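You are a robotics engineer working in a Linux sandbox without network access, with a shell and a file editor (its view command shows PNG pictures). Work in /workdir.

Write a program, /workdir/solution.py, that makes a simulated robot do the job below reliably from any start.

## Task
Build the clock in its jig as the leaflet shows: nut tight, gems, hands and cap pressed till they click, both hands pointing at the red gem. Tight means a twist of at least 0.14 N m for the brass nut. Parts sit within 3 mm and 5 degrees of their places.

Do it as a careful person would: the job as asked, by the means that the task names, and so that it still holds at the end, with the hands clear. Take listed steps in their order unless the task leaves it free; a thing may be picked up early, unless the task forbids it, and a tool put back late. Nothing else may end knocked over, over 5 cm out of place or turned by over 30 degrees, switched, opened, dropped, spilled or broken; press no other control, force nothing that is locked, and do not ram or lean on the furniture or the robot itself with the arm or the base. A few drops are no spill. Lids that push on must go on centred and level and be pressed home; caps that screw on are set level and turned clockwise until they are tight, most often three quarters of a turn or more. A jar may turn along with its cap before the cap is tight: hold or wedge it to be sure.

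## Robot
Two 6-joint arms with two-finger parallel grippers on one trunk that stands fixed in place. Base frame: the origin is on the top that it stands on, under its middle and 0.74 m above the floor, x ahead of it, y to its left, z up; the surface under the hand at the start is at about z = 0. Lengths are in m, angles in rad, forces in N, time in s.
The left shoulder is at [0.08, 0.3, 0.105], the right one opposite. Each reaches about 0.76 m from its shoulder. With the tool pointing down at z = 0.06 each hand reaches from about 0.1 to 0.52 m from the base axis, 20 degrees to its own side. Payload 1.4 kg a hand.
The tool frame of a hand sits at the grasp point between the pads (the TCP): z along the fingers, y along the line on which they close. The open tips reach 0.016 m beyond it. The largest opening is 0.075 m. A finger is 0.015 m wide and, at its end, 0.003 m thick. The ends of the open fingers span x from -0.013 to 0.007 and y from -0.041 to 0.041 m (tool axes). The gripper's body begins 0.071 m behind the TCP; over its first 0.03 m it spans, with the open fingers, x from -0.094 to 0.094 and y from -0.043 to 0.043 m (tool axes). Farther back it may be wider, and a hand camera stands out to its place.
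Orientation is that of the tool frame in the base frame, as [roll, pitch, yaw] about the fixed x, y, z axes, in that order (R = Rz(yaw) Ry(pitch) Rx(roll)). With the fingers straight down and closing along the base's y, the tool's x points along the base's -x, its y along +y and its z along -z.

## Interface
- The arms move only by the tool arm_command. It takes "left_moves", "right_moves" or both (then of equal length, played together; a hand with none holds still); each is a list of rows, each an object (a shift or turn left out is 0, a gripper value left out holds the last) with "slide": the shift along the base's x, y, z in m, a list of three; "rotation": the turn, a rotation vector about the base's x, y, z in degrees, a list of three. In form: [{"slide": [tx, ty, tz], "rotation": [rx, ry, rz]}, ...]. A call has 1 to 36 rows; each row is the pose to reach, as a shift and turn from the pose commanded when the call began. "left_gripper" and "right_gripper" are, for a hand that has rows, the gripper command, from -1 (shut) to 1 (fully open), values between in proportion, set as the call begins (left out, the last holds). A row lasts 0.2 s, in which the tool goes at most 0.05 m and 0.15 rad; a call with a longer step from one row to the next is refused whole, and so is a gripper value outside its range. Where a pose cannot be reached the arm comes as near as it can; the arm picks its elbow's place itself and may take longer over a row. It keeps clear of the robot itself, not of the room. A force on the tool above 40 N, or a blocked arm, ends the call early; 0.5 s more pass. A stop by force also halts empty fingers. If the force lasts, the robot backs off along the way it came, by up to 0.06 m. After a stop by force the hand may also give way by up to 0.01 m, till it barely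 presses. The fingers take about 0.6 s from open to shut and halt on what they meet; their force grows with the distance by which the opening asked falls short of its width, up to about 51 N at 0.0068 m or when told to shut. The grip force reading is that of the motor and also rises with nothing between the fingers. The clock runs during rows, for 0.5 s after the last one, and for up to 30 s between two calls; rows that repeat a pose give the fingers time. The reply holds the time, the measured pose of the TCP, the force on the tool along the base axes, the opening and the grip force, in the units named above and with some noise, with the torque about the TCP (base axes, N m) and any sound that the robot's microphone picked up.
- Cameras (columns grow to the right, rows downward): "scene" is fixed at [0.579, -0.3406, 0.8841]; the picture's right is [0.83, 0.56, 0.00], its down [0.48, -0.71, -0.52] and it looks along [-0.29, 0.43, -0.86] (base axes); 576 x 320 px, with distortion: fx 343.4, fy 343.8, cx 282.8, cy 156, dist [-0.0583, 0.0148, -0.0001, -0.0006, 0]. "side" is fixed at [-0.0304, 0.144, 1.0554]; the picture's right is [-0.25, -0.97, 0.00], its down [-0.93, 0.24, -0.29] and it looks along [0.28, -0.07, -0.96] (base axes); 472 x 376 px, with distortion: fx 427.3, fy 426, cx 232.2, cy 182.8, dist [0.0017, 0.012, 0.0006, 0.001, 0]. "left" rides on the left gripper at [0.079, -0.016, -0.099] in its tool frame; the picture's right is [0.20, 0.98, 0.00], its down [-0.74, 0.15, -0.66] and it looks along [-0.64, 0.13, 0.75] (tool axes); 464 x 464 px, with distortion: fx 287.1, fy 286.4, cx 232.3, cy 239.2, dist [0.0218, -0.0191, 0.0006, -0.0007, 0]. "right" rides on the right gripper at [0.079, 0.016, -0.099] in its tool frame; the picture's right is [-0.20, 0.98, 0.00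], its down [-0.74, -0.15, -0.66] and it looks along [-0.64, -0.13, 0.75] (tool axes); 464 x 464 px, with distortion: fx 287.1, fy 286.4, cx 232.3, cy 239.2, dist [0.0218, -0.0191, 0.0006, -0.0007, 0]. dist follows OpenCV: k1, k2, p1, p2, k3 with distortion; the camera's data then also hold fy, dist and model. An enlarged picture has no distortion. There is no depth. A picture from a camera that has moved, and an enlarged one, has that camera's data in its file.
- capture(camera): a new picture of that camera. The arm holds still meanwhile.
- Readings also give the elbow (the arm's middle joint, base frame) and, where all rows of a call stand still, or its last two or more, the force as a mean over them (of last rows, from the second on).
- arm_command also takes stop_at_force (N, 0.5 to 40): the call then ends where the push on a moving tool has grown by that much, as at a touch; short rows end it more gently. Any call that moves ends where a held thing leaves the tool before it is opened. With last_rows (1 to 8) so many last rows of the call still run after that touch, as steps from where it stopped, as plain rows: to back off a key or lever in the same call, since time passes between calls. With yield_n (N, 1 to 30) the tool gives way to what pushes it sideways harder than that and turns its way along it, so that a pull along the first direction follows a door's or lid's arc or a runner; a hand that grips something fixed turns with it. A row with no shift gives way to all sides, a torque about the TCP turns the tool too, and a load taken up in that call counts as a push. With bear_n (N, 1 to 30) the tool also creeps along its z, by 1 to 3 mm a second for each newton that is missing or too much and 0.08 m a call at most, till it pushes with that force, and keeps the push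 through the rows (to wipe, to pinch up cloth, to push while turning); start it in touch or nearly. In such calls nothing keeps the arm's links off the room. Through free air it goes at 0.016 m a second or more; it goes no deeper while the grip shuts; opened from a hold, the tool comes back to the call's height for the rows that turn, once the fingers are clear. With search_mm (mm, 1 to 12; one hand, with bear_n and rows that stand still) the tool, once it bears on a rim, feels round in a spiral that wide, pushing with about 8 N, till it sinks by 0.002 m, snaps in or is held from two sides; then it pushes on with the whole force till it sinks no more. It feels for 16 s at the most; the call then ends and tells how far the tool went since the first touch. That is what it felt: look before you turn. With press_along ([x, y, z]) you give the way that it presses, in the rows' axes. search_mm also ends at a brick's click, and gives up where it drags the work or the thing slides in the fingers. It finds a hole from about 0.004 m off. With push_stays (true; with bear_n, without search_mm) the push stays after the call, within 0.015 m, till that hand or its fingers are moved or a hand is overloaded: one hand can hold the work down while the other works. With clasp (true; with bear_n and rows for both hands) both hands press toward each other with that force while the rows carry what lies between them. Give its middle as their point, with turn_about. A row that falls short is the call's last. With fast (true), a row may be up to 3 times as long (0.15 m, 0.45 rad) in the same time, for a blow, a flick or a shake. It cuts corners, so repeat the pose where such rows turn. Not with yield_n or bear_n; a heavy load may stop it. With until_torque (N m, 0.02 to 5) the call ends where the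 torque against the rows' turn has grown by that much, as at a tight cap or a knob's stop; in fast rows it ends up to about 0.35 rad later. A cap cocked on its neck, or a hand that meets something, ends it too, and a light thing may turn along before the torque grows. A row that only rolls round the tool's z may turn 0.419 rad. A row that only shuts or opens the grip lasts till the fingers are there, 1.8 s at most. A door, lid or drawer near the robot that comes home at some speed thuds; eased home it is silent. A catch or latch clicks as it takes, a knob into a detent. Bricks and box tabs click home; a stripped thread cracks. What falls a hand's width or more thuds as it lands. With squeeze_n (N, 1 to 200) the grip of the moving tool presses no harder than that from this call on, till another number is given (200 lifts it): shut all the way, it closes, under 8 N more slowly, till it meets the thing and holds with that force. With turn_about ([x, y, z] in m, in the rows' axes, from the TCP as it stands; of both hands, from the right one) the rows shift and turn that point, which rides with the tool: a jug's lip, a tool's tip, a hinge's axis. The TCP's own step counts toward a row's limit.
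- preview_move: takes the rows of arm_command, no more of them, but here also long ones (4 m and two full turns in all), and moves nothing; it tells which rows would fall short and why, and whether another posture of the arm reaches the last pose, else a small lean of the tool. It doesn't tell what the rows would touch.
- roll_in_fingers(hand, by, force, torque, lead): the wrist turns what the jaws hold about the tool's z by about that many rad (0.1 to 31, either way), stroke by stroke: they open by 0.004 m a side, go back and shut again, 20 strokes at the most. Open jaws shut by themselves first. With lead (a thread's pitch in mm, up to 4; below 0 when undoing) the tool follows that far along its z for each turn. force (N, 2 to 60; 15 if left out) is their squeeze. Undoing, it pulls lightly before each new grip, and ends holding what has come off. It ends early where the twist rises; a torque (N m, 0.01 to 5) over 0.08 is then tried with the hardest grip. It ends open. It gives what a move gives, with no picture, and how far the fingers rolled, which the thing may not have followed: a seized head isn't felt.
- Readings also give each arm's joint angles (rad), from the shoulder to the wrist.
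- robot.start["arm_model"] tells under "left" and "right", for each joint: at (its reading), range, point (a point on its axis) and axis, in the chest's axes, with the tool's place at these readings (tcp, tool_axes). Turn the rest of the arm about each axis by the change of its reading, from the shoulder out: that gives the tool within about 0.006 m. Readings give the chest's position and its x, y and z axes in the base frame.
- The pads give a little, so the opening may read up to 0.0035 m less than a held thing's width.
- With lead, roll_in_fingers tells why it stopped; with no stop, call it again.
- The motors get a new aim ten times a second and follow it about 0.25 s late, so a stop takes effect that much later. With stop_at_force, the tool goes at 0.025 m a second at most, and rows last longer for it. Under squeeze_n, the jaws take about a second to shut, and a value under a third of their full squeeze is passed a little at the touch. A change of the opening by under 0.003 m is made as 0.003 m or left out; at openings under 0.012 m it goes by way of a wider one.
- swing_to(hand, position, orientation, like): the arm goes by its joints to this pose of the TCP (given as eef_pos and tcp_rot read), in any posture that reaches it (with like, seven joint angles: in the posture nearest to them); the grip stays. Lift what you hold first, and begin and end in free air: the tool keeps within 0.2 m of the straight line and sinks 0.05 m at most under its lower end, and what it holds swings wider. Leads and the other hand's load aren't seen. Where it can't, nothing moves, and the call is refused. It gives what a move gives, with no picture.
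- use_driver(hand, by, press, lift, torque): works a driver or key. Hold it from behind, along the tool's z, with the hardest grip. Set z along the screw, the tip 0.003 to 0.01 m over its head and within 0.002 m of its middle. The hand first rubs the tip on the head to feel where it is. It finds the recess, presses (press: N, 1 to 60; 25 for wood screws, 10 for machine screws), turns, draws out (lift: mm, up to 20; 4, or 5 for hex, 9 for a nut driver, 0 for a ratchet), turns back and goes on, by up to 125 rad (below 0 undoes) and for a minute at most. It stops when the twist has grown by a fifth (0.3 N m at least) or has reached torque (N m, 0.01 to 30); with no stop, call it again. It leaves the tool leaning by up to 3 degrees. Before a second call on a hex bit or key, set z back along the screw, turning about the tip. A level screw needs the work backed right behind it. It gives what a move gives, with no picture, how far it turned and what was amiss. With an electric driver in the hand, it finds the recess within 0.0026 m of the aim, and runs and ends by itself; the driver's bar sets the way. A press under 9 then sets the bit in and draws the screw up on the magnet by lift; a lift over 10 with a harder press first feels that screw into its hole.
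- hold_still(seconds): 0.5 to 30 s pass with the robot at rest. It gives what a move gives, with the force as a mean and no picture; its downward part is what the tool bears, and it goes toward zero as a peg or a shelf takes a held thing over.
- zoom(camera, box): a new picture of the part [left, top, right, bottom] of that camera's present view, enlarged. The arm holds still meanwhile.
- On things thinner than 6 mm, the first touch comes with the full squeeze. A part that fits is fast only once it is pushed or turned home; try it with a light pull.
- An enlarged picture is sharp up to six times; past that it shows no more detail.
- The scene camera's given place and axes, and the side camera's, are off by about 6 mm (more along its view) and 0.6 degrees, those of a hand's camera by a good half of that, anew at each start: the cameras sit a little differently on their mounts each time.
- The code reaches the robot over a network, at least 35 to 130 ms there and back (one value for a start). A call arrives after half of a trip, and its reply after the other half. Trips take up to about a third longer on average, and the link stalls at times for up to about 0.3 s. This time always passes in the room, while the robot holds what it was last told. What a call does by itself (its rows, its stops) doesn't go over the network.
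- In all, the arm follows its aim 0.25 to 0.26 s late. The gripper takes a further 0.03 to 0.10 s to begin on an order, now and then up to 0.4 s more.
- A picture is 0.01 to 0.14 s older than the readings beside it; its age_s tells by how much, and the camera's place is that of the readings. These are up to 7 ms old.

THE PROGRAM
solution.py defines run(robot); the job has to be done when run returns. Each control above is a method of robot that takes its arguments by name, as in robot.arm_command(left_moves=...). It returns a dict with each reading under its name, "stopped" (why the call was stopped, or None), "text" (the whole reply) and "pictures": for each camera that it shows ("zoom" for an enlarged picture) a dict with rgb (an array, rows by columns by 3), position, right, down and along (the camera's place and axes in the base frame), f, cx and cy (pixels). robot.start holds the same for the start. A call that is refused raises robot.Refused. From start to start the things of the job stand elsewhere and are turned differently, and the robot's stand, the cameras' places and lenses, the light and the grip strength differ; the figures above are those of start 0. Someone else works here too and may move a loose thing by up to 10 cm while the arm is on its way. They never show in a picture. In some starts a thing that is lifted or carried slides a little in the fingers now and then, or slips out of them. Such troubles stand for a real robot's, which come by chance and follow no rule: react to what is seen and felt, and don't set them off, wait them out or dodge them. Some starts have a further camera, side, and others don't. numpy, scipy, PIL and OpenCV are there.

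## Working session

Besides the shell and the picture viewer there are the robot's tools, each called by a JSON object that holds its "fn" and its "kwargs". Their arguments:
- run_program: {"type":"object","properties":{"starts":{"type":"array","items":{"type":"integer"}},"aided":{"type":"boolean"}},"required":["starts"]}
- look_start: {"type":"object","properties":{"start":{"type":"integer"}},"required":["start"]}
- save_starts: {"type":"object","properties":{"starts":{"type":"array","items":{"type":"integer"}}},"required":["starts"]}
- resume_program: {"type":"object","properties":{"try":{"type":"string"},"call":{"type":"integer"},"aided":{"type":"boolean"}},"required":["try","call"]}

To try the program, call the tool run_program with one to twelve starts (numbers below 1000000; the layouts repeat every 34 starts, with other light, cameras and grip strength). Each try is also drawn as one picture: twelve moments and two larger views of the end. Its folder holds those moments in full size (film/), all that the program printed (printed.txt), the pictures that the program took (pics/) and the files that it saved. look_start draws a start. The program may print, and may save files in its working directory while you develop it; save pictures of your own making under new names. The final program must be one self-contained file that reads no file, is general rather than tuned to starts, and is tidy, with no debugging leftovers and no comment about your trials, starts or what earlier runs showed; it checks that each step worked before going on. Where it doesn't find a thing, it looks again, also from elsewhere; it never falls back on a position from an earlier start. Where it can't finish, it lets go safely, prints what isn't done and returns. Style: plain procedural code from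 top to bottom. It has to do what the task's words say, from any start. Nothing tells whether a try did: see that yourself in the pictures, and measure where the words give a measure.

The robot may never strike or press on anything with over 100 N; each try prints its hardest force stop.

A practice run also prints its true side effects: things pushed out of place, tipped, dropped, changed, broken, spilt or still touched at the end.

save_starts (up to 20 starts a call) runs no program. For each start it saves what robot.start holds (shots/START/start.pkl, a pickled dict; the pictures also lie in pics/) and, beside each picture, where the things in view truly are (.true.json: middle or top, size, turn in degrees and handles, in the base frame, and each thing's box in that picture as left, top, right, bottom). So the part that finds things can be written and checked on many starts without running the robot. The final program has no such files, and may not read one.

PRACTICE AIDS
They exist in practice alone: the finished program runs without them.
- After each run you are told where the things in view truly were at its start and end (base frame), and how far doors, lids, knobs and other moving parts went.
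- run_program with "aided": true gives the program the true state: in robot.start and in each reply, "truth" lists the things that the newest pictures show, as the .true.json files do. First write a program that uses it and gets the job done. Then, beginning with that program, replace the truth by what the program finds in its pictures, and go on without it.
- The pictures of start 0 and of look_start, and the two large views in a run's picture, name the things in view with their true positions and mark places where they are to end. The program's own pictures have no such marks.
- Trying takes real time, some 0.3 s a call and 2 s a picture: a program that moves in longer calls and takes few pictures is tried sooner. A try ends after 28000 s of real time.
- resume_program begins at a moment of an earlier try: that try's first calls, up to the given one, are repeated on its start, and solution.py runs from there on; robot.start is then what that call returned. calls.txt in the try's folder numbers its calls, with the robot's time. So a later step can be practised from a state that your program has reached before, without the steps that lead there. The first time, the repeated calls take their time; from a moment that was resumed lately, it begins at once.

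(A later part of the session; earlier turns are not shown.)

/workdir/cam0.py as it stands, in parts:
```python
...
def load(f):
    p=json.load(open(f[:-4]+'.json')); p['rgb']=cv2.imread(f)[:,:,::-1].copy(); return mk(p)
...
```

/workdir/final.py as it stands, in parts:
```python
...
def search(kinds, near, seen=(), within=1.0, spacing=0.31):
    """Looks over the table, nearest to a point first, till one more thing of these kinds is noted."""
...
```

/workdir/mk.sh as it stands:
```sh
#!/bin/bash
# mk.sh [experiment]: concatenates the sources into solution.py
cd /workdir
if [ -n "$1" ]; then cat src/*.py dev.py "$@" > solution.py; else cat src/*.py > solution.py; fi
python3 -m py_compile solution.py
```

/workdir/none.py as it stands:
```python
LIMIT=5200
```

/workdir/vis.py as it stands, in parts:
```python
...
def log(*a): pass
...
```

```bash
cd /workdir && cat > z17.py <<'E'
import pickle,glob,sys,numpy as np
fin=[]
for d in sorted(glob.glob('runs/0[345]*_start*')):
    if int(d[5:8])<33: continue
    try: f=open(d+'/rec.pkl','rb'); st=pickle.load(f)
    except Exception: continue
    R=[]
    while 1:
        try: c,a,r=pickle.load(f)
        except Exception: break
        if isinstance(r,dict) and 'left_tcp_rot' in r and r.get('truth'): R.append((c,a,r,{x['name']:x for x in r['truth']}))
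    for kind in ('hour hand','minute hand'):
        I=[i for i,(c,a,r,t) in enumerate(R) if kind in t and 'clock dial' in t and 'snap' in str(r.get('heard')) and np.hypot(*np.subtract(t[kind]['centre'],t['clock dial']['centre'])[:2])<0.035]
        if not I: continue
        i=I[0]; out=[]; h='left' if 'left_moves' in R[i][1] else 'right'; y0=None; ys=[]
        for c,a,r,t in R[i-4:i+5]:
            if kind not in t or 'clock dial' not in t or c!='arm_command': continue
            y=np.degrees(r[h+'_tcp_rot'][2]); y0=y if y0 is None else y0
            tag=('rub' if a.get('bear_n') and any(np.any(x['slide']) for x in a[h+'_moves']) else 'p%d'%a['bear_n'] if a.get('bear_n') else 'open' if h+'_gripper' in a else 'm')+('!' if 'snap' in str(r.get('heard')) else '')
            ys.append(t[kind]['yaw']-t['clock dial']['yaw']); out.append('%s:%d(%d)'%(tag,ys[-1],round((y-y0+180)%360-180)))
        fin.append(ys[-1])
        if abs(ys[-1])>=2 or np.ptp(ys)>=3: print(d[5:].replace('_start',':'),kind[0],h[0],' '.join(out))
print(np.unique(fin,return_counts=True))
E
python3 z17.py
```

```text
034:23 h l m:-87(0) m:-1(87) m:0(87) p5:0(88) p28!:0(88) p1:0(88) open:0(88) m:0(88) open:0(88)
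034:5 h l m:269(0) m:-1(90) m:0(91) p5:0(91) p28!:0(91) p1:0(91) open:0(91) m:0(91) open:0(91)
035:41 h l m:-90(0) m:-1(89) m:0(90) p5:0(90) p28!:1(90) p7:1(90) open:0(90) m:0(90) open:0(90)
035:44 h l m:265(0) m:-1(94) m:-1(94) p5:-1(94) p28!:-1(94) p7:-1(94) open:-1(94) m:-1(94) open:-1(94)
040:40 m l m:20(0) m:21(2) m:21(3) p5:21(3) p28!:23(3) p7:23(3) open:23(3) m:23(3) open:23(3)
048:152 h l m:-7(0) open:-5(0) open:-5(0) m:-1(4) p28!:-1(4) p7:-1(4) open:-1(4) m:-1(4) open:-1(4)
048:158 h l m:-2(0) open:-1(0) open:-1(0) m:0(1) p28!:0(1) p7:0(1) open:1(1) m:1(2) open:1(2)
(array([-1.,  0.,  1., 23.]), array([ 9, 71, 29,  1]))
```

```bash
cd /workdir && cp -r src src_056 && ./mk.sh none.py
```

```text
(no output)
```

{"fn": "run_program", "kwargs": {"starts": [174,175,176,177,178,179,180,181,182,183,184,185], "aided": true}}

```text
start 174: the program ran to its end; ended at 1668 s after 893 calls; force stops 0; side effects: none; picture: runs/056_start174/film.png
truly, at the start (base frame, m): clock movement middle [0.233, 0.482, 0.027], turned -136.0 degrees; rubber washer middle [0.422, 0.065, 0.02], turned -90.0 degrees; clock dial middle [0.422, 0.475, 0.032], turned -90.0 degrees; steel washer middle [0.422, 0.015, 0.019], turned -90.0 degrees; brass nut middle [0.422, -0.035, 0.022], turned -90.0 degrees; hour hand middle [0.482, 0.052, 0.022], turned 180.0 degrees; minute hand middle [0.482, -0.058, 0.022], turned -180.0 degrees; centre cap middle [0.409, -0.172, 0.006], turned 13.0 degrees; green gem middle [0.292, 0.015, 0.017], turned -90.0 degrees; pink gem middle [0.332, -0.025, 0.017], turned -90.0 degrees; blue gem middle [0.211, 0.143, 0.008], turned 106.0 degrees; green gem middle [0.14, 0.006, 0.008], turned 132.0 degrees; pink gem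 middle [0.116, -0.1, 0.008], turned 98.0 degrees; blue gem middle [0.469, 0.165, 0.009], turned 163.0 degrees; green gem middle [0.252, -0.025, 0.017], turned -90.0 degrees; pink gem middle [0.292, 0.055, 0.017], turned -90.0 degrees
truly, at the end (base frame, m): clock movement middle [0.331, 0.231, 0.047], turned -91.0 degrees; rubber washer middle [0.336, 0.23, 0.038], turned -79.0 degrees; clock dial middle [0.337, 0.23, 0.042], turned -90.0 degrees; steel washer middle [0.336, 0.231, 0.045], turned -62.0 degrees; brass nut middle [0.337, 0.231, 0.05], turned -76.0 degrees; hour hand middle [0.354, 0.231, 0.058], turned -89.0 degrees; minute hand middle [0.364, 0.231, 0.066], turned -90.0 degrees; centre cap middle [0.337, 0.231, 0.076], turned -49.0 degrees; green gem middle [0.299, 0.164, 0.049], turned -62.0 degrees; pink gem middle [0.402, 0.268, 0.049], turned -56.0 degrees; blue gem middle [0.261, 0.23, 0.049], turned -172.0 degrees; green gem middle [0.403, 0.192, 0.049], turned -90.0 degrees; pink gem middle [0.375, 0.164, 0.049], turned 70.0 degrees; blue gem middle [0.337, 0.154, 0.049], turned -111.0 degrees; green gem middle [0.374, 0.296, 0.049], turned -23.0 degrees; pink gem middle [0.298, 0.296, 0.049], turned -64.0 degrees
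The clock is built.

start 175: the program ran to its end; ended at 1558 s after 865 calls; force stops 0; side effects: none; picture: runs/056_start175/film.png
truly, at the start (base frame, m): clock movement middle [0.182, 0.458, 0.027], turned -144.0 degrees; rubber washer middle [0.424, 0.148, 0.02], turned -89.0 degrees; clock dial middle [0.42, 0.546, 0.032], turned -88.0 degrees; steel washer middle [0.425, 0.098, 0.019], turned -89.0 degrees; brass nut middle [0.426, 0.048, 0.022], turned -89.0 degrees; hour hand middle [0.484, 0.137, 0.022], turned -179.0 degrees; minute hand middle [0.487, 0.027, 0.022], turned -179.0 degrees; centre cap middle [0.462, -0.06, 0.006], turned 35.0 degrees; green gem middle [0.292, 0.115, 0.017], turned -90.0 degrees; pink gem middle [0.275, -0.032, 0.008], turned 160.0 degrees; blue gem middle [0.252, 0.155, 0.017], turned -90.0 degrees; green gem middle [0.332, -0.01, 0.008], turned -120.0 degrees; pink gem middle [0.199, 0.067, 0.008], turned 25.0 degrees; blue gem middle [0.373, 0.19, 0.009], turned 20.0 degrees; green gem middle [0.081, 0.102, 0.009], turned -138.0 degrees; pink gem middle [0.223, 0.235, 0.009], turned 169.0 degrees
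truly, at the end (base frame, m): clock movement middle [0.33, 0.33, 0.047], turned -90.0 degrees; rubber washer middle [0.336, 0.33, 0.038], turned -67.0 degrees; clock dial middle [0.336, 0.33, 0.042], turned -90.0 degrees; steel washer middle [0.336, 0.329, 0.045], turned -124.0 degrees; brass nut middle [0.336, 0.33, 0.05], turned 107.0 degrees; hour hand middle [0.353, 0.33, 0.058], turned -89.0 degrees; minute hand middle [0.363, 0.33, 0.066], turned -90.0 degrees; centre cap middle [0.336, 0.33, 0.076], turned 126.0 degrees; green gem middle [0.374, 0.396, 0.049], turned -35.0 degrees; pink gem middle [0.298, 0.395, 0.049], turned -134.0 degrees; blue gem middle [0.26, 0.329, 0.049], turned -46.0 degrees; green gem middle [0.27, 0.367, 0.049], turned 23.0 degrees; pink gem middle [0.402, 0.368, 0.049], turned 1.0 degrees; blue gem middle [0.337, 0.254, 0.049], turned 23.0 degrees; green gem middle [0.299, 0.264, 0.049], turned -65.0 degrees; pink gem middle [0.375, 0.264, 0.049], turned 149.0 degrees
The clock is built.

start 176: the program ran to its end; ended at 1432 s after 763 calls; force stops 0; side effects: none; picture: runs/056_start176/film.png
truly, at the start (base frame, m): clock movement middle [0.153, 0.512, 0.027], turned 107.0 degrees; rubber washer middle [0.422, 0.165, 0.02], turned -90.0 degrees; clock dial middle [0.365, 0.631, 0.032], turned -100.0 degrees; steel washer middle [0.422, 0.115, 0.019], turned -90.0 degrees; brass nut middle [0.422, 0.065, 0.022], turned -90.0 degrees; hour hand middle [0.482, 0.152, 0.022], turned 180.0 degrees; minute hand middle [0.482, 0.042, 0.022], turned -180.0 degrees; centre cap middle [0.375, -0.014, 0.006], turned 21.0 degrees; green gem middle [0.297, 0.121, 0.017], turned -93.0 degrees; pink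 gem middle [0.335, 0.079, 0.017], turned -93.0 degrees; blue gem middle [0.204, 0.145, 0.008], turned -58.0 degrees; green gem middle [0.287, -0.028, 0.008], turned -83.0 degrees; pink gem middle [0.204, -0.01, 0.008], turned -77.0 degrees; blue gem middle [0.337, 0.119, 0.017], turned -93.0 degrees; green gem middle [0.164, 0.197, 0.009], turned -102.0 degrees; pink gem middle [0.3, 0.161, 0.017], turned -93.0 degrees
truly, at the end (base frame, m): clock movement middle [0.331, 0.329, 0.047], turned -91.0 degrees; rubber washer middle [0.337, 0.329, 0.038], turned -68.0 degrees; clock dial middle [0.338, 0.329, 0.042], turned -90.0 degrees; steel washer middle [0.337, 0.329, 0.045], turned -14.0 degrees; brass nut middle [0.337, 0.329, 0.05], turned 19.0 degrees; hour hand middle [0.355, 0.329, 0.058], turned -89.0 degrees; minute hand middle [0.365, 0.329, 0.066], turned -89.0 degrees; centre cap middle [0.337, 0.329, 0.076], turned 0.0 degrees; green gem middle [0.272, 0.366, 0.049], turned -36.0 degrees; pink gem middle [0.403, 0.367, 0.049], turned -46.0 degrees; blue gem middle [0.338, 0.253, 0.049], turned 16.0 degrees; green gem middle [0.375, 0.395, 0.049], turned 46.0 degrees; pink gem middle [0.299, 0.394, 0.049], turned 13.0 degrees; blue gem middle [0.262, 0.328, 0.049], turned -55.0 degrees; green gem middle [0.404, 0.291, 0.049], turned -101.0 degrees; pink gem middle [0.376, 0.263, 0.049], turned -69.0 degrees
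The clock is built.

start 177: the program ran to its end; ended at 2036 s after 1186 calls; force stops 0; side effects: none; picture: runs/056_start177/film.png
truly, at the start (base frame, m): clock movement middle [0.173, 0.398, 0.027], turned -7.0 degrees; rubber washer middle [0.422, 0.065, 0.02], turned -90.0 degrees; clock dial middle [0.383, 0.499, 0.032], turned -72.0 degrees; steel washer middle [0.422, 0.015, 0.019], turned -90.0 degrees; brass nut middle [0.422, -0.035, 0.022], turned -90.0 degrees; hour hand middle [0.482, 0.052, 0.022], turned 180.0 degrees; minute hand middle [0.482, -0.058, 0.022], turned -180.0 degrees; centre cap middle [0.427, -0.158, 0.006], turned 104.0 degrees; green gem middle [0.292, 0.015, 0.017], turned -90.0 degrees; pink gem middle [0.332, -0.025, 0.017], turned -90.0 degrees; blue gem middle [0.061, 0.102, 0.008], turned 131.0 degrees; green gem middle [0.17, -0.109, 0.008], turned -82.0 degrees; pink gem middle [0.239, -0.132, 0.008], turned -134.0 degrees; blue gem middle [0.332, 0.015, 0.017], turned -90.0 degrees; green gem middle [0.252, -0.025, 0.017], turned -90.0 degrees; pink gem middle [0.292, 0.055, 0.017], turned -90.0 degrees
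truly, at the end (base frame, m): clock movement middle [0.331, 0.23, 0.047], turned -90.0 degrees; rubber washer middle [0.338, 0.229, 0.038], turned 3.0 degrees; clock dial middle [0.337, 0.229, 0.042], turned -89.0 degrees; steel washer middle [0.337, 0.23, 0.045], turned -178.0 degrees; brass nut middle [0.337, 0.23, 0.05], turned -92.0 degrees; hour hand middle [0.355, 0.23, 0.058], turned -89.0 degrees; minute hand middle [0.365, 0.23, 0.066], turned -90.0 degrees; centre cap middle [0.337, 0.23, 0.076], turned -168.0 degrees; green gem middle [0.271, 0.267, 0.049], turned -38.0 degrees; pink gem middle [0.376, 0.164, 0.049], turned -9.0 degrees; blue gem middle [0.338, 0.153, 0.049], turned 158.0 degrees; green gem middle [0.403, 0.192, 0.049], turned -9.0 degrees; pink gem middle [0.298, 0.295, 0.049], turned -9.0 degrees; blue gem middle [0.261, 0.229, 0.049], turned -67.0 degrees; green gem middle [0.374, 0.296, 0.049], turned -32.0 degrees; pink gem middle [0.272, 0.191, 0.049], turned -73.0 degrees
blue gem: the blue gem does not find its way in
blue gem: the blue gem does not find its way in
blue gem: the blue gem does not find its way in
blue gem: the blue gem cannot reach its seat as it is held
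green gem: the green gem does not find its way in
pink gem: the pink gem does not find its way in
The clock is built.

start 178: the program ran to its end; ended at 1475 s after 818 calls; force stops 0; side effects: none; picture: runs/056_start178/film.png
truly, at the start (base frame, m): clock movement middle [0.16, 0.477, 0.027], turned -88.0 degrees; rubber washer middle [0.406, 0.171, 0.02], turned -94.0 degrees; clock dial middle [0.422, 0.575, 0.032], turned -90.0 degrees; steel washer middle [0.402, 0.121, 0.019], turned -94.0 degrees; brass nut middle [0.398, 0.071, 0.022], turned -94.0 degrees; hour hand middle [0.465, 0.154, 0.022], turned 176.0 degrees; minute hand middle [0.456, 0.044, 0.022], turned 176.0 degrees; centre cap middle [0.352, -0.077, 0.006], turned 125.0 degrees; green gem middle [0.179, 0.137, 0.008], turned -25.0 degrees; pink gem middle [0.332, 0.075, 0.017], turned -90.0 degrees; blue gem middle [0.158, 0.223, 0.008], turned -83.0 degrees; green gem middle [0.114, 0.088, 0.008], turned 16.0 degrees; pink gem middle [0.252, 0.035, 0.017], turned -90.0 degrees; blue gem middle [0.332, 0.115, 0.017], turned -90.0 degrees; green gem middle [0.199, -0.004, 0.009], turned 82.0 degrees; pink gem middle [0.197, 0.291, 0.009], turned 104.0 degrees
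truly, at the end (base frame, m): clock movement middle [0.33, 0.33, 0.047], turned -90.0 degrees; rubber washer middle [0.336, 0.33, 0.038], turned -55.0 degrees; clock dial middle [0.336, 0.33, 0.042], turned -90.0 degrees; steel washer middle [0.336, 0.33, 0.045], turned -58.0 degrees; brass nut middle [0.336, 0.33, 0.05], turned 22.0 degrees; hour hand middle [0.354, 0.33, 0.058], turned -90.0 degrees; minute hand middle [0.363, 0.334, 0.066], turned -82.0 degrees; centre cap middle [0.336, 0.33, 0.076], turned 16.0 degrees; green gem middle [0.402, 0.292, 0.049], turned 28.0 degrees; pink gem middle [0.402, 0.368, 0.049], turned -28.0 degrees; blue gem middle [0.336, 0.406, 0.049], turned 27.0 degrees; green gem middle [0.374, 0.396, 0.049], turned 43.0 degrees; pink gem middle [0.27, 0.293, 0.049], turned -43.0 degrees; blue gem middle [0.26, 0.331, 0.049], turned -46.0 degrees; green gem middle [0.298, 0.265, 0.049], turned 142.0 degrees; pink gem middle [0.298, 0.396, 0.049], turned -179.0 degrees
green gem: something is in the way of the left hand
Not done: aiming the minute hand at the red gem

start 179: the program ran to its end; ended at 5472 s after 2306 calls; force stops 0; side effects: none; picture: runs/056_start179/film.png
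truly, at the start (base frame, m): clock movement middle [0.144, 0.133, 0.027], turned 125.0 degrees; rubber washer middle [0.407, -0.094, 0.02], turned -81.0 degrees; clock dial middle [0.302, 0.401, 0.032], turned -67.0 degrees; steel washer middle [0.415, -0.143, 0.019], turned -81.0 degrees; brass nut middle [0.423, -0.192, 0.022], turned -81.0 degrees; hour hand middle [0.469, -0.097, 0.022], turned -171.0 degrees; minute hand middle [0.485, -0.206, 0.022], turned -171.0 degrees; centre cap middle [0.398, -0.279, 0.006], turned 83.0 degrees; green gem middle [0.191, -0.089, 0.008], turned -38.0 degrees; pink gem middle [0.332, -0.125, 0.017], turned -90.0 degrees; blue gem middle [0.133, 0.006, 0.008], turned -49.0 degrees; green gem middle [0.152, -0.089, 0.009], turned 90.0 degrees; pink gem middle [0.215, -0.216, 0.009], turned -174.0 degrees; blue gem middle [0.332, -0.085, 0.017], turned -90.0 degrees; green gem middle [0.171, -0.164, 0.009], turned 78.0 degrees; pink gem middle [0.207, -0.001, 0.009], turned 90.0 degrees
truly, at the end (base frame, m): clock movement middle [0.332, 0.13, 0.047], turned -90.0 degrees; rubber washer middle [0.339, 0.13, 0.038], turned -68.0 degrees; clock dial middle [0.338, 0.13, 0.042], turned -90.0 degrees; steel washer middle [0.338, 0.13, 0.045], turned -51.0 degrees; brass nut middle [0.338, 0.13, 0.05], turned -80.0 degrees; hour hand middle [0.356, 0.13, 0.058], turned -91.0 degrees; minute hand middle [0.366, 0.13, 0.066], turned -90.0 degrees; centre cap middle [0.406, -0.317, 0.006], turned 91.0 degrees; green gem middle [0.404, 0.092, 0.049], turned -14.0 degrees; pink gem middle [0.376, 0.064, 0.049], turned -79.0 degrees; blue gem middle [0.339, 0.206, 0.049], turned -15.0 degrees; green gem middle [0.273, 0.169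, 0.049], turned 39.0 degrees; pink gem middle [0.404, 0.168, 0.049], turned -122.0 degrees; blue gem middle [0.262, 0.131, 0.049], turned -61.0 degrees; green gem middle [0.3, 0.065, 0.049], turned 149.0 degrees; pink gem middle [0.301, 0.196, 0.049], turned 123.0 degrees
pink gem: the pink gem cannot reach its seat as it is held
pink gem: stopped in row 4 (left hand): the held thing left the tool; the commanded pose is now the measured one
pink gem: stopped in row 2 (right hand): the held thing left the tool; the commanded pose is now the measured one
cap: the cap could not be gripped
cap: the cap could not be gripped
cap: the cap could not be gripped
cap: the cap could not be gripped
cap: the cap could not be gripped
Stopped: out of real time.
CRASH SystemError('out of real time') {'n': 'minute hand'}

start 180: the program ran to its end; ended at 1420 s after 811 calls; force stops 0; side effects: none; picture: runs/056_start180/film.png
truly, at the start (base frame, m): clock movement middle [0.166, 0.488, 0.027], turned 120.0 degrees; rubber washer middle [0.422, 0.165, 0.02], turned -90.0 degrees; clock dial middle [0.387, 0.599, 0.032], turned -101.0 degrees; steel washer middle [0.422, 0.115, 0.019], turned -90.0 degrees; brass nut middle [0.422, 0.065, 0.022], turned -90.0 degrees; hour hand middle [0.482, 0.152, 0.022], turned 180.0 degrees; minute hand middle [0.482, 0.042, 0.022], turned -180.0 degrees; centre cap middle [0.438, -0.054, 0.006], turned 88.0 degrees; green gem middle [0.204, 0.158, 0.008], turned -155.0 degrees; pink gem middle [0.372, 0.087, 0.008], turned -35.0 degrees; blue gem middle [0.252, 0.155, 0.017], turned -90.0 degrees; green gem middle [0.367, -0.018, 0.008], turned 81.0 degrees; pink gem middle [0.206, -0.002, 0.009], turned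 62.0 degrees; blue gem middle [0.332, 0.115, 0.017], turned -90.0 degrees; green gem middle [0.096, 0.04, 0.009], turned 59.0 degrees; pink gem middle [0.189, 0.298, 0.009], turned 90.0 degrees
truly, at the end (base frame, m): clock movement middle [0.332, 0.331, 0.047], turned -91.0 degrees; rubber washer middle [0.338, 0.331, 0.038], turned 58.0 degrees; clock dial middle [0.338, 0.331, 0.042], turned -91.0 degrees; steel washer middle [0.338, 0.331, 0.045], turned -69.0 degrees; brass nut middle [0.338, 0.33, 0.05], turned -72.0 degrees; hour hand middle [0.355, 0.33, 0.058], turned -91.0 degrees; minute hand middle [0.365, 0.33, 0.066], turned -92.0 degrees; centre cap middle [0.338, 0.33, 0.076], turned 111.0 degrees; green gem middle [0.377, 0.396, 0.049], turned 156.0 degrees; pink gem middle [0.301, 0.397, 0.049], turned 37.0 degrees; blue gem middle [0.336, 0.255, 0.049], turned -69.0 degrees; green gem middle [0.403, 0.292, 0.049], turned -119.0 degrees; pink gem middle [0.271, 0.294, 0.049], turned 131.0 degrees; blue gem middle [0.262, 0.332, 0.049], turned -48.0 degrees; green gem middle [0.273, 0.37, 0.049], turned 147.0 degrees; pink gem middle [0.404, 0.368, 0.049], turned 122.0 degrees
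The clock is built.

start 181: the program ran to its end; ended at 1741 s after 598 calls; force stops 0; side effects: none; picture: runs/056_start181/film.png
truly, at the start (base frame, m): clock movement middle [0.48, 0.16, 0.027], turned 157.0 degrees; rubber washer middle [0.422, -0.035, 0.02], turned -90.0 degrees; clock dial middle [0.38, 0.414, 0.032], turned -68.0 degrees; steel washer middle [0.422, -0.085, 0.019], turned -90.0 degrees; brass nut middle [0.422, -0.135, 0.022], turned -90.0 degrees; hour hand middle [0.482, -0.048, 0.022], turned 180.0 degrees; minute hand middle [0.482, -0.158, 0.022], turned -180.0 degrees; centre cap middle [0.385, -0.194, 0.006], turned 95.0 degrees; green gem middle [0.298, -0.086, 0.017], turned -87.0 degrees; pink gem middle [0.34, -0.124, 0.017], turned -87.0 degrees; blue gem middle [0.185, 0.165, 0.008], turned -47.0 degrees; green gem middle [0.302, -0.165, 0.017], turned -87.0 degrees; pink gem middle [0.262, -0.167, 0.017], turned -87.0 degrees; blue gem middle [0.338, -0.084, 0.017], turned -87.0 degrees; green gem middle [0.159, -0.103, 0.008], turned 174.0 degrees; pink gem middle [0.131, -0.052, 0.008], turned 95.0 degrees
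truly, at the end (base frame, m): clock movement middle [0.332, 0.13, 0.047], turned -90.0 degrees; rubber washer middle [0.338, 0.131, 0.038], turned -79.0 degrees; clock dial middle [0.338, 0.131, 0.042], turned -91.0 degrees; steel washer middle [0.331, 0.141, 0.054], turned 157.0 degrees; brass nut middle [0.423, -0.135, 0.022], turned -90.0 degrees; hour hand middle [0.484, -0.048, 0.022], turned 179.0 degrees; minute hand middle [0.483, -0.158, 0.022], turned 180.0 degrees; centre cap middle [0.385, -0.194, 0.006], turned 95.0 degrees; green gem middle [0.298, -0.086, 0.017], turned -87.0 degrees; pink gem middle [0.34, -0.124, 0.017], turned -87.0 degrees; blue gem middle [0.185, 0.165, 0.008], turned -47.0 degrees; green gem middle [0.302, -0.165, 0.017], turned -87.0 degrees; pink gem middle [0.262, -0.167, 0.017], turned -87.0 degrees; blue gem middle [0.338, -0.084, 0.017], turned -87.0 degrees; green gem middle [0.159, -0.103, 0.008], turned 174.0 degrees; pink gem middle [0.131, -0.052, 0.008], turned 95.0 degrees
steel washer: the steel washer is not home
looking round: the right hand does not get to its aim
Stopped: no steel washer was found.
Not done: steel washer, nut, red gem, blue gem, blue gem, blue gem, green gem, green gem, green gem, green gem, pink gem, pink gem, pink gem, pink gem, hour hand, minute hand, cap

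start 182: the program ran to its end; ended at 1790 s after 963 calls; force stops 0; side effects: none; picture: runs/056_start182/film.png
truly, at the start (base frame, m): clock movement middle [0.128, 0.066, 0.027], turned 148.0 degrees; rubber washer middle [0.424, -0.036, 0.02], turned -89.0 degrees; clock dial middle [0.402, 0.365, 0.032], turned -108.0 degrees; steel washer middle [0.424, -0.086, 0.019], turned -89.0 degrees; brass nut middle [0.425, -0.136, 0.022], turned -89.0 degrees; hour hand middle [0.484, -0.047, 0.022], turned -179.0 degrees; minute hand middle [0.485, -0.157, 0.022], turned -179.0 degrees; centre cap middle [0.457, -0.197, 0.014], turned -23.0 degrees; green gem middle [0.292, -0.085, 0.017], turned -90.0 degrees; pink gem middle [0.371, 0.004, 0.008], turned 63.0 degrees; blue gem middle [0.199, 0.029, 0.008], turned -143.0 degrees; green gem middle [0.123, -0.14, 0.008], turned 180.0 degrees; pink gem middle [0.341, -0.262, 0.009], turned 71.0 degrees; blue gem middle [0.332, -0.085, 0.017], turned -90.0 degrees; green gem middle [0.252, -0.125, 0.017], turned -90.0 degrees; pink gem middle [0.301, 0.001, 0.009], turned 100.0 degrees
truly, at the end (base frame, m): clock movement middle [0.33, 0.13, 0.047], turned -90.0 degrees; rubber washer middle [0.337, 0.129, 0.038], turned -64.0 degrees; clock dial middle [0.336, 0.129, 0.042], turned -89.0 degrees; steel washer middle [0.336, 0.129, 0.045], turned -72.0 degrees; brass nut middle [0.336, 0.13, 0.05], turned 87.0 degrees; hour hand middle [0.354, 0.13, 0.058], turned -88.0 degrees; minute hand middle [0.364, 0.13, 0.066], turned -88.0 degrees; centre cap middle [0.336, 0.13, 0.076], turned 55.0 degrees; green gem middle [0.373, 0.196, 0.049], turned 50.0 degrees; pink gem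 middle [0.376, 0.064, 0.049], turned -11.0 degrees; blue gem middle [0.26, 0.127, 0.049], turned -43.0 degrees; green gem middle [0.403, 0.092, 0.049], turned -16.0 degrees; pink gem middle [0.401, 0.168, 0.049], turned 80.0 degrees; blue gem middle [0.338, 0.053, 0.049], turned 25.0 degrees; green gem middle [0.3, 0.062, 0.049], turned -84.0 degrees; pink gem middle [0.297, 0.194, 0.049], turned 128.0 degrees
The clock is built.

start 183: the program ran to its end; ended at 1836 s after 1067 calls; force stops 0; side effects: none; picture: runs/056_start183/film.png
truly, at the start (base frame, m): clock movement middle [0.129, 0.157, 0.027], turned 42.0 degrees; rubber washer middle [0.422, -0.035, 0.02], turned -90.0 degrees; clock dial middle [0.407, 0.36, 0.032], turned -83.0 degrees; steel washer middle [0.422, -0.085, 0.019], turned -90.0 degrees; brass nut middle [0.422, -0.135, 0.022], turned -90.0 degrees; hour hand middle [0.482, -0.048, 0.022], turned 180.0 degrees; minute hand middle [0.482, -0.158, 0.022], turned -180.0 degrees; centre cap middle [0.385, -0.203, 0.006], turned -34.0 degrees; green gem middle [0.208, 0.057, 0.008], turned -96.0 degrees; pink gem middle [0.332, -0.125, 0.017], turned -90.0 degrees; blue gem middle [0.107, 0.052, 0.008], turned 131.0 degrees; green gem middle [0.092, -0.032, 0.008], turned 22.0 degrees; pink gem middle [0.176, -0.132, 0.009], turned 154.0 degrees; blue gem middle [0.332, -0.085, 0.017], turned -90.0 degrees; green gem middle [0.252, -0.125, 0.017], turned -90.0 degrees; pink gem middle [0.167, 0.024, 0.009], turned 157.0 degrees
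truly, at the end (base frame, m): clock movement middle [0.331, 0.131, 0.047], turned -90.0 degrees; clock dial middle [0.337, 0.13, 0.042], turned -89.0 degrees; steel washer middle [0.337, 0.13, 0.045], turned -75.0 degrees; brass nut middle [0.337, 0.131, 0.05], turned -74.0 degrees; hour hand middle [0.355, 0.131, 0.058], turned -89.0 degrees; minute hand middle [0.365, 0.131, 0.066], turned -89.0 degrees; centre cap middle [0.337, 0.131, 0.076], turned 6.0 degrees; green gem middle [0.27, 0.166, 0.049], turned 3.0 degrees; pink gem middle [0.376, 0.065, 0.049], turned -73.0 degrees; blue gem middle [0.261, 0.128, 0.049], turned 149.0 degrees; green gem middle [0.374, 0.196, 0.049], turned 145.0 degrees; pink gem middle [0.402, 0.169, 0.049], turned -146.0 degrees; blue gem middle [0.339, 0.054, 0.049], turned 30.0 degrees; green gem middle [0.3, 0.063, 0.049], turned 25.0 degrees; pink gem middle [0.298, 0.195, 0.049], turned -164.0 degrees; blue gem middle [0.336, 0.206, 0.049], turned -90.0 degrees
green gem: the green gem does not find its way in
green gem: the green gem does not find its way in
hour hand: the hour hand does not find its way in
The clock is built.

start 184: the program ran to its end; ended at 2106 s after 1261 calls; force stops 0; side effects: none; picture: runs/056_start184/film.png
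truly, at the start (base frame, m): clock movement middle [0.135, 0.194, 0.027], turned -179.0 degrees; rubber washer middle [0.41, -0.051, 0.02], turned -88.0 degrees; clock dial middle [0.384, 0.398, 0.032], turned -121.0 degrees; steel washer middle [0.412, -0.101, 0.019], turned -88.0 degrees; brass nut middle [0.414, -0.151, 0.022], turned -88.0 degrees; hour hand middle [0.471, -0.062, 0.022], turned -178.0 degrees; minute hand middle [0.475, -0.171, 0.022], turned -178.0 degrees; centre cap middle [0.382, -0.187, 0.006], turned 75.0 degrees; green gem middle [0.292, -0.085, 0.017], turned -90.0 degrees; pink gem middle [0.332, -0.125, 0.017], turned -90.0 degrees; blue gem middle [0.098, 0.053, 0.008], turned 115.0 degrees; green gem middle [0.202, -0.137, 0.008], turned -21.0 degrees; pink gem middle [0.212, -0.187, 0.009], turned -162.0 degrees; blue gem middle [0.38, -0.066, 0.009], turned 88.0 degrees; green gem middle [0.11, -0.017, 0.009], turned 35.0 degrees; pink gem middle [0.199, 0.007, 0.009], turned 94.0 degrees
truly, at the end (base frame, m): clock movement middle [0.331, 0.131, 0.047], turned -90.0 degrees; rubber washer middle [0.338, 0.13, 0.038], turned 171.0 degrees; clock dial middle [0.337, 0.13, 0.042], turned -90.0 degrees; steel washer middle [0.337, 0.131, 0.045], turned -65.0 degrees; brass nut middle [0.337, 0.131, 0.05], turned -72.0 degrees; hour hand middle [0.355, 0.131, 0.058], turned -91.0 degrees; minute hand middle [0.365, 0.131, 0.066], turned -90.0 degrees; centre cap middle [0.337, 0.131, 0.076], turned 121.0 degrees; green gem middle [0.272, 0.169, 0.049], turned 28.0 degrees; pink gem middle [0.375, 0.064, 0.049], turned -77.0 degrees; blue gem middle [0.338, 0.206, 0.049], turned 173.0 degrees; green gem middle [0.403, 0.092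, 0.049], turned 57.0 degrees; pink gem middle [0.3, 0.196, 0.049], turned -111.0 degrees; blue gem middle [0.261, 0.131, 0.049], turned -39.0 degrees; green gem middle [0.299, 0.065, 0.049], turned 61.0 degrees; pink gem middle [0.271, 0.093, 0.049], turned 112.0 degrees
green gem: something is in the way of the left hand
minute hand: the minute hand does not find its way in
The clock is built.

start 185: the program ran to its end; ended at 1687 s after 1125 calls; force stops 0; side effects: none; picture: runs/056_start185/film.png
truly, at the start (base frame, m): clock movement middle [0.234, 0.5, 0.027], turned -128.0 degrees; rubber washer middle [0.424, 0.136, 0.02], turned -86.0 degrees; clock dial middle [0.417, 0.601, 0.032], turned -101.0 degrees; steel washer middle [0.427, 0.086, 0.019], turned -86.0 degrees; brass nut middle [0.43, 0.036, 0.022], turned -86.0 degrees; hour hand middle [0.485, 0.127, 0.022], turned -176.0 degrees; minute hand middle [0.492, 0.018, 0.022], turned -176.0 degrees; centre cap middle [0.379, 0.027, 0.006], turned -99.0 degrees; green gem middle [0.292, 0.115, 0.017], turned -90.0 degrees; pink gem middle [0.332, 0.075, 0.017], turned -90.0 degrees; blue gem middle [0.163, 0.241, 0.008], turned 172.0 degrees; green gem middle [0.283, -0.068, 0.008], turned 108.0 degrees; pink gem middle [0.203, -0.064, 0.008], turned -86.0 degrees; blue gem middle [0.332, 0.115, 0.017], turned -90.0 degrees; green gem middle [0.164, 0.028, 0.009], turned 80.0 degrees; pink gem middle [0.143, 0.289, 0.009], turned -112.0 degrees
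truly, at the end (base frame, m): clock movement middle [0.331, 0.33, 0.047], turned -91.0 degrees; rubber washer middle [0.338, 0.329, 0.038], turned -66.0 degrees; clock dial middle [0.338, 0.329, 0.042], turned -89.0 degrees; steel washer middle [0.338, 0.329, 0.045], turned -57.0 degrees; brass nut middle [0.337, 0.33, 0.05], turned -59.0 degrees; hour hand middle [0.355, 0.33, 0.058], turned -89.0 degrees; minute hand middle [0.365, 0.33, 0.066], turned -89.0 degrees; centre cap middle [0.337, 0.33, 0.076], turned -46.0 degrees; green gem middle [0.301, 0.263, 0.049], turned -58.0 degrees; pink gem middle [0.299, 0.394, 0.049], turned -25.0 degrees; blue gem middle [0.339, 0.253, 0.049], turned -129.0 degrees; green gem middle [0.375, 0.395, 0.049], turned -151.0 degrees; pink gem middle [0.377, 0.264, 0.049], turned -19.0 degrees; blue gem middle [0.337, 0.405, 0.049], turned -32.0 degrees; green gem middle [0.271, 0.366, 0.049], turned 160.0 degrees; pink gem middle [0.403, 0.368, 0.049], turned 102.0 degrees
The clock is built.
```

```bash
cd /workdir; cp final.py solution.py
cat > z18.py <<'E'
import pickle,glob,sys,re,numpy as np
for d in sorted(glob.glob(f'runs/{sys.argv[1]}_start*')):
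    f=open(d+'/rec.pkl','rb'); st=pickle.load(f); rows=[]
    while 1:
        try: c,a,r=pickle.load(f)
        except Exception: break
        if not isinstance(r,dict) or 'left_tcp_rot' not in r: continue
        t={x['name']:x for x in r.get('truth') or []}
        rows.append((a.get('until_torque'),t.get('brass nut',{}).get('yaw'),t.get('steel washer',{}).get('yaw'),c,str(r.get('heard'))))
    I=[i for i,x in enumerate(rows) if x[0]]
    if not I: continue
    j=next(i for i in range(I[-1],len(rows)) if rows[i][3]!='arm_command')-1
    L=open(d+'/log.txt').read(); H=' '.join(x[4] for x in rows)
    print(d[-3:],'set',rows[I[0]-1][1],'end',rows[j][1],'washer',rows[I[0]-1][2],rows[j][2],re.findall(r'felt dial \[.*?, .*?, (.*?)\]',L),re.findall(r'twists (.*)',L),'snap',H.count('snap'),'pop',H.count('pop'),'crack' in H)
E
python3 z18.py 056; echo; grep -n "CHECKPOINT hour\|CHECKPOINT minute" runs/056_start178/log.txt; sed -n '/CHECKPOINT hour/,/CHECKPOINT minute/p' runs/056_start178/log.txt | sed 's/, /,/g' | cut -c1-170 | tail -24
```

```text
495:[718 1714s] CHECKPOINT hour hand
522:[756 1852s] CHECKPOINT minute hand
[726 1725s] gap minute hand 7 13.1
[727 1726s] gap minute hand 200 12.4
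[731 1730s] in hand minute hand q 0.31 s 0.21 r[-0.5,-4.6,12.8] s[-1.2,0.2,-2.8] [0.4,0.2,15.8]
[734 1739s] host dial q 0.58 r[-0.0,-0.0,-0.2] s[1.0,-0.6,0.2]
[735 1740s] in hand minute hand q 0.5 s 0.39 r[-0.3,-6.1,-8.5] s[-2.0,0.0,2.5] [-0.3,-0.0,21.1]
[735 1740s] off [1.5,1.3,19.4] 10.4
[738 1744s] host dial q 0.56 r[0.2,0.3,-0.0] s[-2.3,1.1,0.3]
[739 1744s] in hand minute hand q 0.54 s 0.49 r[1.0,-0.5,-0.1] s[0.2,-0.1,0.5] [0.1,-0.1,21.3]
[739 1744s] off [1.8,-1.9,22.8] 1.75
[741 1747s] onto [-0.9,0.2,13.9]
[742 1753s] touched at [-1.0,0.9,7.1] [-2.5,-0.8,-0.2]
[743 1757s] rubbed to [-0.5,0.2,6.4] [-0.6,0.3,5.8]
[744 1768s] pressed to [-4.1,1.2,1.8] [5.3,-2.5,27.7]
[745 1771s] relaxed to [1.2,0.9,7.4] [-2.4,-0.8,0.1]
[746 1782s] rubbed to [1.5,0.7,5.8] [3.5,-1.1,10.6]
[747 1792s] pressed to [-0.4,1.2,2.9] [5.4,-1.9,26.5]
[748 1795s] relaxed to [2.3,0.2,8.1] [-3.6,-1.0,-0.8]
[749 1817s] rubbed to [-1.3,0.7,-1.0] [0.1,0.2,1.1]
[750 1836s]   > arm_command {'bear_n': 28,'press_along': [0,0,-1]} {'heard': 'snap'}
[750 1836s] pressed to [-2.8,0.8,-10.1] [5.3,-1.6,26.6]
[751 1846s] relaxed to [-1.6,0.7,-7.4] [3.1,1.1,9.6]
[755 1851s] host dial q 0.54 r[-0.2,-0.1,0.7] s[-1.6,0.5,0.1]
[756 1852s] lies minute hand (-0.1 -0.4 0.6 y8.0 t0.6) 0.73 0.38
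[756 1852s] CHECKPOINT minute handTraceback (most recent call last):
  File "/workdir/z18.py", line 12, in <module>
    j=next(i for i in range(I[-1],len(rows)) if rows[i][3]!='arm_command')-1
      ~~~~^^^^^^^^^^^^^^^^^^^^^^^^^^^^^^^^^^^^^^^^^^^^^^^^^^^^^^^^^^^^^^^^
StopIteration
```

```bash
cd /workdir && sed -n '/CHECKPOINT dial/,$p' runs/056_start181/log.txt | sed 's/, /,/g' | cut -c1-170 | head -34; echo; sed -n '/CHECKPOINT minute/,$p' runs/056_start179/log.txt | sed 's/, /,/g' | grep -v "plate \|things " | cut -c1-190 | head -40
```

```text
[138 390s] CHECKPOINT dial on
[140 391s] watch dial 0.71 (342.7 134.0 39.9 y-1.5 t0.3) r[-0.0,-0.4,-2.7] s[1.2,3.0,-3.1] True
[140 391s] dial lies (1.3 3.0 -1.1 y-1.7 t0.6)
[141 392s] CHECKPOINT dial
[141 393s] plan steel washer (425.0 -83.0 18.0 y2.3 t0.2) left (423.8 -81.8 30.5 y135.4 t155.2) lean 25.0 direct True rough False 0.93 gap 37.0
[146 403s] inspect left steel washer (430.0 -83.8 16.4 y-0.3 t0.1) q 0.72 s 0.84 moved [4.9,-0.7,-1.6] sunk 1.63
[153 410s] arrived True r[0.3,0.2,-0.0] s[-1.5,0.4,-0.7]
[154 414s] gap steel washer 7 21.5
[155 416s] gap steel washer 20 21.2
[159 420s] in hand steel washer q 0.7 s 0.77 r[0.1,0.1,0.4] s[-0.6,0.1,-1.4] [5.4,0.1,10.0]
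[162 428s] host dial q 0.48 r[0.1,-0.1,-1.4] s[2.3,1.7,0.0]
[163 429s] in hand steel washer q 0.67 s 0.68 r[0.2,-0.4,0.2] s[0.3,-0.1,-0.5] [5.7,0.1,9.4]
[163 429s] off [-3.3,-0.3,41.4] 0.64
[165 432s] onto [-1.1,-0.2,33.8]
[168 436s] onto [-0.1,-0.4,35.5]
[169 439s] ring [-2.6,3.2,29.1]
[170 443s] ring [-1.6,1.4,24.9]
[171 446s]   > arm_command {} {'stopped': 'stopped in row 4 (left hand): the held thing left the tool; the commanded pose is now the measured one','stopped in row 4 (left
[171 446s] TROUBLE in set_in stopped in row 4 (left hand): the held thing left the tool; the commanded pose is now the measured one False
[174 448s] host dial q 0.5 r[0.0,-0.1,-0.1] s[-0.3,-0.6,0.5]
[175 449s] lies steel washer (0.2 -0.9 -1.2 y-2.0 t8.4) 0.27 -0.59
[180 457s] pressed on top [-0.7,0.9,0.7] [-2.0,1.4,8.2]
[184 463s] host dial q 0.51 r[0.1,0.1,0.1] s[-0.1,-0.5,-0.2]
[185 463s] lies steel washer (-1.1 0.9 6.3 y1.4 t4.0) 0.3 -0.59
[187 466s] plate board False 0.94 r[0.2,-0.2,-0.4] s[1.7,2.5,1.6]
[187 467s] search ['steel washer'] [360.0,131.5,44.2] 1 []
[189 470s] plate tray False 0.72 r[-0.1,-0.2,-0.2] s[-2.2,-1.9,-0.1]
[189 470s] plate board False 0.9 r[-0.0,0.2,-0.4] s[-2.9,-2.6,1.7]
[189 470s] search ['steel washer'] [280.0,131.5,44.2] 1 []
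[191 473s] plate board False 0.95 r[0.2,-0.2,0.4] s[2.7,3.4,2.0]
[191 474s] search ['steel washer'] [400.0,91.5,44.2] 1 []
[193 478s] plate tray False 0.64 r[-0.5,0.1,0.4] s[2.9,4.4,-0.4]
[193 478s] plate board False 0.93 r[0.7,0.3,-0.0] s[2.9,4.3,1.6]
[193 478s] search ['steel washer'] [440.0,131.5,0.0] 1 []

[1233 2980s] CHECKPOINT minute hand
[1233 2981s] plan cap (392.9 -297.9 9.9 y7.5 t124.8) right (392.6 -296.6 21.3 y-150.0 t160.0) lean -20.0 direct False rough True 4.96 gap 30.0
[1237 2994s] inspect right cap (398.6 -316.7 4.2 y169.4 t89.6) q 0.67 s 0.88 moved [4.9,-18.1,-3.4] sunk 2.18
[1238 2998s] plan cap (398.6 -316.7 6.4 y169.4 t89.6) right (397.2 -306.7 22.7 y-105.0 t145.0) lean -35.0 direct False rough True 5.49 gap 21.0
[1242 3005s] inspect right cap (399.1 -318.6 6.0 y-16.3 t90.6) q 0.67 s 0.88 moved [0.6,-1.9,-0.5] sunk 0.51
[1245 3017s] search ['cap','gem'] [400.0,-326.4,0.0] 1 [('cap','(400.6 -317.2 6.4 y166.6 t89.9)')]
[1247 3022s] search ['cap','gem'] [400.0,-326.4,0.0] 1 []
[1249 3026s] search ['cap','gem'] [440.0,-326.4,0.0] 1 []
[1252 3036s] search ['cap','gem'] [240.0,73.6,0.0] 1 []
[1254 3041s] search ['cap','gem'] [280.0,73.6,43.0] 1 []
[1256 3045s] search ['cap','gem'] [200.0,113.6,0.0] 1 []
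[1258 3049s] search ['cap','gem'] [120.0,113.6,0.0] 1 [('gem','(267.5 164.8 34.1 y98.9 t125.0)')]
[1260 3056s] search ['gem','gem'] [280.0,153.6,43.0] 1 []
[1262 3059s] search ['gem','gem'] [240.0,193.6,0.0] 1 []
[1264 3063s] search ['cap','gem'] [240.0,73.6,0.0] 1 []
[1266 3067s] search ['cap','gem'] [280.0,73.6,43.0] 1 []
[1268 3070s] search ['cap','gem'] [200.0,113.6,0.0] 1 []
[1270 3074s] search ['cap','gem'] [120.0,113.6,0.0] 1 []
[1272 3079s] search ['cap','gem'] [360.0,73.6,43.0] 1 []
[1274 3083s] search ['cap','gem'] [200.0,193.6,0.0] 1 []
[1278 3095s] search ['cap','gem'] [240.0,-86.4,12.0] 1 []
[1280 3098s] search ['cap','gem'] [120.0,-46.4,0.0] 1 []
[1285 3111s] search ['cap','gem'] [120.0,193.6,0.0] 1 []
[1290 3126s] search ['cap','gem'] [400.0,-46.4,0.0] 1 []
[1292 3130s] search ['cap','gem'] [160.0,-126.4,0.0] 1 []
[1296 3142s] search ['cap','gem'] [440.0,73.6,24.0] 1 [('gem','(548.5 52.3 29.9 y144.4 t118.0)')]
[1298 3146s] search ['gem','gem'] [520.0,33.6,0.0] 1 []
[1300 3150s] search ['cap','gem'] [240.0,73.6,0.0] 1 []
[1302 3153s] search ['cap','gem'] [280.0,73.6,43.0] 1 []
[1304 3157s] search ['cap','gem'] [200.0,113.6,0.0] 1 []
[1306 3160s] search ['cap','gem'] [120.0,113.6,0.0] 1 [('gem','(270.1 69.8 23.2 y138.9 t125.0)')]
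[1308 3167s] search ['gem','gem'] [280.0,73.6,43.0] 1 []
[1310 3170s] search ['gem','gem'] [240.0,113.6,0.0] 1 []
[1312 3173s] search ['cap','gem'] [240.0,73.6,0.0] 1 []
[1314 3176s] search ['cap','gem'] [280.0,73.6,43.0] 1 []
[1316 3180s] search ['cap','gem'] [200.0,113.6,0.0] 1 []
[1318 3184s] search ['cap','gem'] [120.0,113.6,0.0] 1 [('gem','(270.9 68.6 23.2 y130.2 t125.0)')]
[1320 3191s] search ['gem','gem'] [280.0,73.6,43.0] 1 []
[1322 3194s] search ['gem','gem'] [240.0,113.6,0.0] 1 []
[1324 3197s] search ['cap','gem'] [240.0,73.6,0.0] 1 []
```

```bash
cd /workdir && sed -i "s/j=next(i for i in range(I\[-1\],len(rows)) if rows\[i\]\[3\]!='arm_command')-1/j=next((i for i in range(I[-1],len(rows)) if 'right' in str(rows[i]) or i>I[-1]+45),len(rows))-1/" z18.py && python3 z18.py 056; ls runs/056_start181/pics | wc -l; python3 - <<'E'
import re,glob,numpy as np,cv2,os
for kind in('hour hand','minute hand'):
    v=[]
    for f in sorted(glob.glob('runs/0[45]*_start*/log.txt')):
        L=open(f).read().split('\n')
        for a,b,c in zip(L,L[1:],L[2:]):
            if 'in hand '+kind in a and '] off ' in b and 'onto' in c:
                m=re.search(r' q (\S+) s (\S+) .*\] \[(.*)\]',a); v.append((float(m[1]),float(m[2]),eval(m[3])[2],f[5:-8].replace('_start',':')))
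    print(kind,len(v),sorted(v)[:9],'\n deepest',sorted(v,key=lambda x:-x[2])[:5])
def im(s,n):
    f=glob.glob(f'runs/056_start{s}/pics/{n}_*.png')
    return cv2.resize(cv2.imread(f[0]),(330,330)) if f else None
def near(s,a,b):
    out=[]
    for n in range(a,b):
        x=im(s,n)
        if x is not None: cv2.putText(x,f'{s}:{n}',(3,14),0,0.5,(0,255,255),1); out.append(x)
    return out
print([sorted(int(os.path.basename(f).split('_')[0]) for f in glob.glob(f'runs/056_start{s}/pics/*.png') if a<int(os.path.basename(f).split('_')[0])<b) for s,a,b in((178,720,800),(181,155,190),(179,1230,1400))])
E
cat m1.py | head -12
```

```text
174 set -60.0 end -77.0 washer -61.0 -63.0 ['-1.8'] ['0.03 [13.0, 13.9, 21.3, 26.6]'] snap 17 pop 2 False
175 set 124.0 end 105.0 washer -124.0 -126.0 ['-2.1'] ['0.02 [12.8, 18.7, 22.8, 31.7]'] snap 15 pop 0 False
176 set 36.0 end 18.0 washer -12.0 -14.0 ['-1.2'] ['0.02 [13.6, 18.2, 22.0, 28.9]'] snap 15 pop 0 False
177 set -81.0 end -94.0 washer -178.0 -179.0 ['-2.2'] ['0.03 [17.0, 18.8, 30.4, 35.2]'] snap 17 pop 2 False
178 set 31.0 end 21.0 washer -59.0 -59.0 ['-0.4'] ['0.02 [17.1, 21.8, 29.1]'] snap 15 pop 0 False
179 set -59.0 end -80.0 washer -52.0 -52.0 ['-1.6'] ['0.02 [9.8, 11.3, 17.9, 20.4, 28.4, 35.0]'] snap 16 pop 2 False
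180 set -66.0 end -73.0 washer -66.0 -69.0 ['-1.5'] ['0.04 [15.1, 23.7, 21.3]'] snap 15 pop 0 False
182 set 106.0 end 85.0 washer -72.0 -74.0 ['-0.9'] ['0.02 [18.5, 15.2, 16.2, 7.3, -0.1, 17.0, 21.6, 30.4]'] snap 15 pop 0 False
183 set -54.0 end -76.0 washer -75.0 -77.0 ['-2.0'] ['0.03 [8.3, 13.7, 17.5, 20.4, 26.4, 32.4]'] snap 16 pop 1 False
184 set None end None washer None None ['-1.9'] ['0.03 [14.6, 16.8, 21.9, 27.5]'] snap 15 pop 0 False
185 set -47.0 end -61.0 washer -56.0 -58.0 ['-1.1'] ['0.02 [15.4, 17.1, 29.0, 31.4]'] snap 15 pop 0 False
416
hour hand 41 [(0.68, 0.22, 14.2, '045:140'), (0.68, 0.43, 14.8, '041:57'), (0.73, 0.3, 12.4, '042:62'), (0.74, 0.18, 14.7, '042:63'), (0.75, 0.28, 14.6, '045:138'), (0.76, 0.54, 13.3, '056:175'), (0.77, 0.22, 16.1, '056:174'), (0.77, 0.55, 14.3, '056:183'), (0.77, 0.56, 12.7, '042:58')] 
 deepest [(0.77, 0.22, 16.1, '056:174'), (0.78, 0.42, 16.1, '056:177'), (0.82, 0.53, 16.0, '056:180'), (0.79, 0.39, 15.1, '042:101'), (0.82, 0.57, 15.0, '056:185')]
minute hand 43 [(0.49, 0.51, 12.5, '045:146'), (0.52, 0.55, 14.9, '041:74'), (0.54, 0.49, 21.3, '056:178'), (0.56, 0.46, 13.8, '042:63'), (0.57, 0.6, 12.6, '045:148'), (0.59, 0.52, 12.7, '056:180'), (0.59, 0.53, 12.7, '042:60'), (0.59, 0.58, 14.0, '056:174'), (0.61, 0.5, 13.4, '056:185')] 
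 deepest [(0.54, 0.49, 21.3, '056:178'), (0.79, 0.55, 16.6, '045:141'), (0.72, 0.56, 16.2, '045:141'), (0.75, 0.58, 16.1, '056:175'), (0.8, 0.59, 15.9, '041:87')]
[[724, 725, 732, 734, 735, 744, 745, 749, 754, 756, 757, 760, 761, 771, 772, 775, 783, 785, 786, 789, 790, 793, 794], [157, 159, 167, 174, 184, 186, 187], [1239, 1240, 1246, 1254, 1256, 1257, 1260, 1265, 1273, 1274, 1284, 1286, 1287, 1298, 1299, 1304, 1305, 1309, 1310, 1312, 1314, 1316, 1319, 1321, 1323, 1325, 1327, 1329, 1331, 1333, 1335, 1337, 1339, 1341, 1345, 1347, 1353, 1358, 1360, 1364, 1366, 1368, 1370, 1372, 1374, 1376, 1378, 1380, 1382, 1384, 1386, 1388, 1390, 1392, 1394, 1396, 1398]]
# m1.py run "[calls]" [size] [cols]: raw pictures
from vis import *
R=state(sys.argv[1]); ims=[]; sz=int(sys.argv[3]) if len(sys.argv)>3 else 320
for n in eval(sys.argv[2],{'P':pictures_of(R)}):
    v=view_at(R,n); ims.append(text(cv2.resize(draw(v,[]),(sz,sz),interpolation=cv2.INTER_AREA),f'{n} {v.camera[0]}'))
mont(ims,'v/a.png',int(sys.argv[4]) if len(sys.argv)>4 else 5)
```

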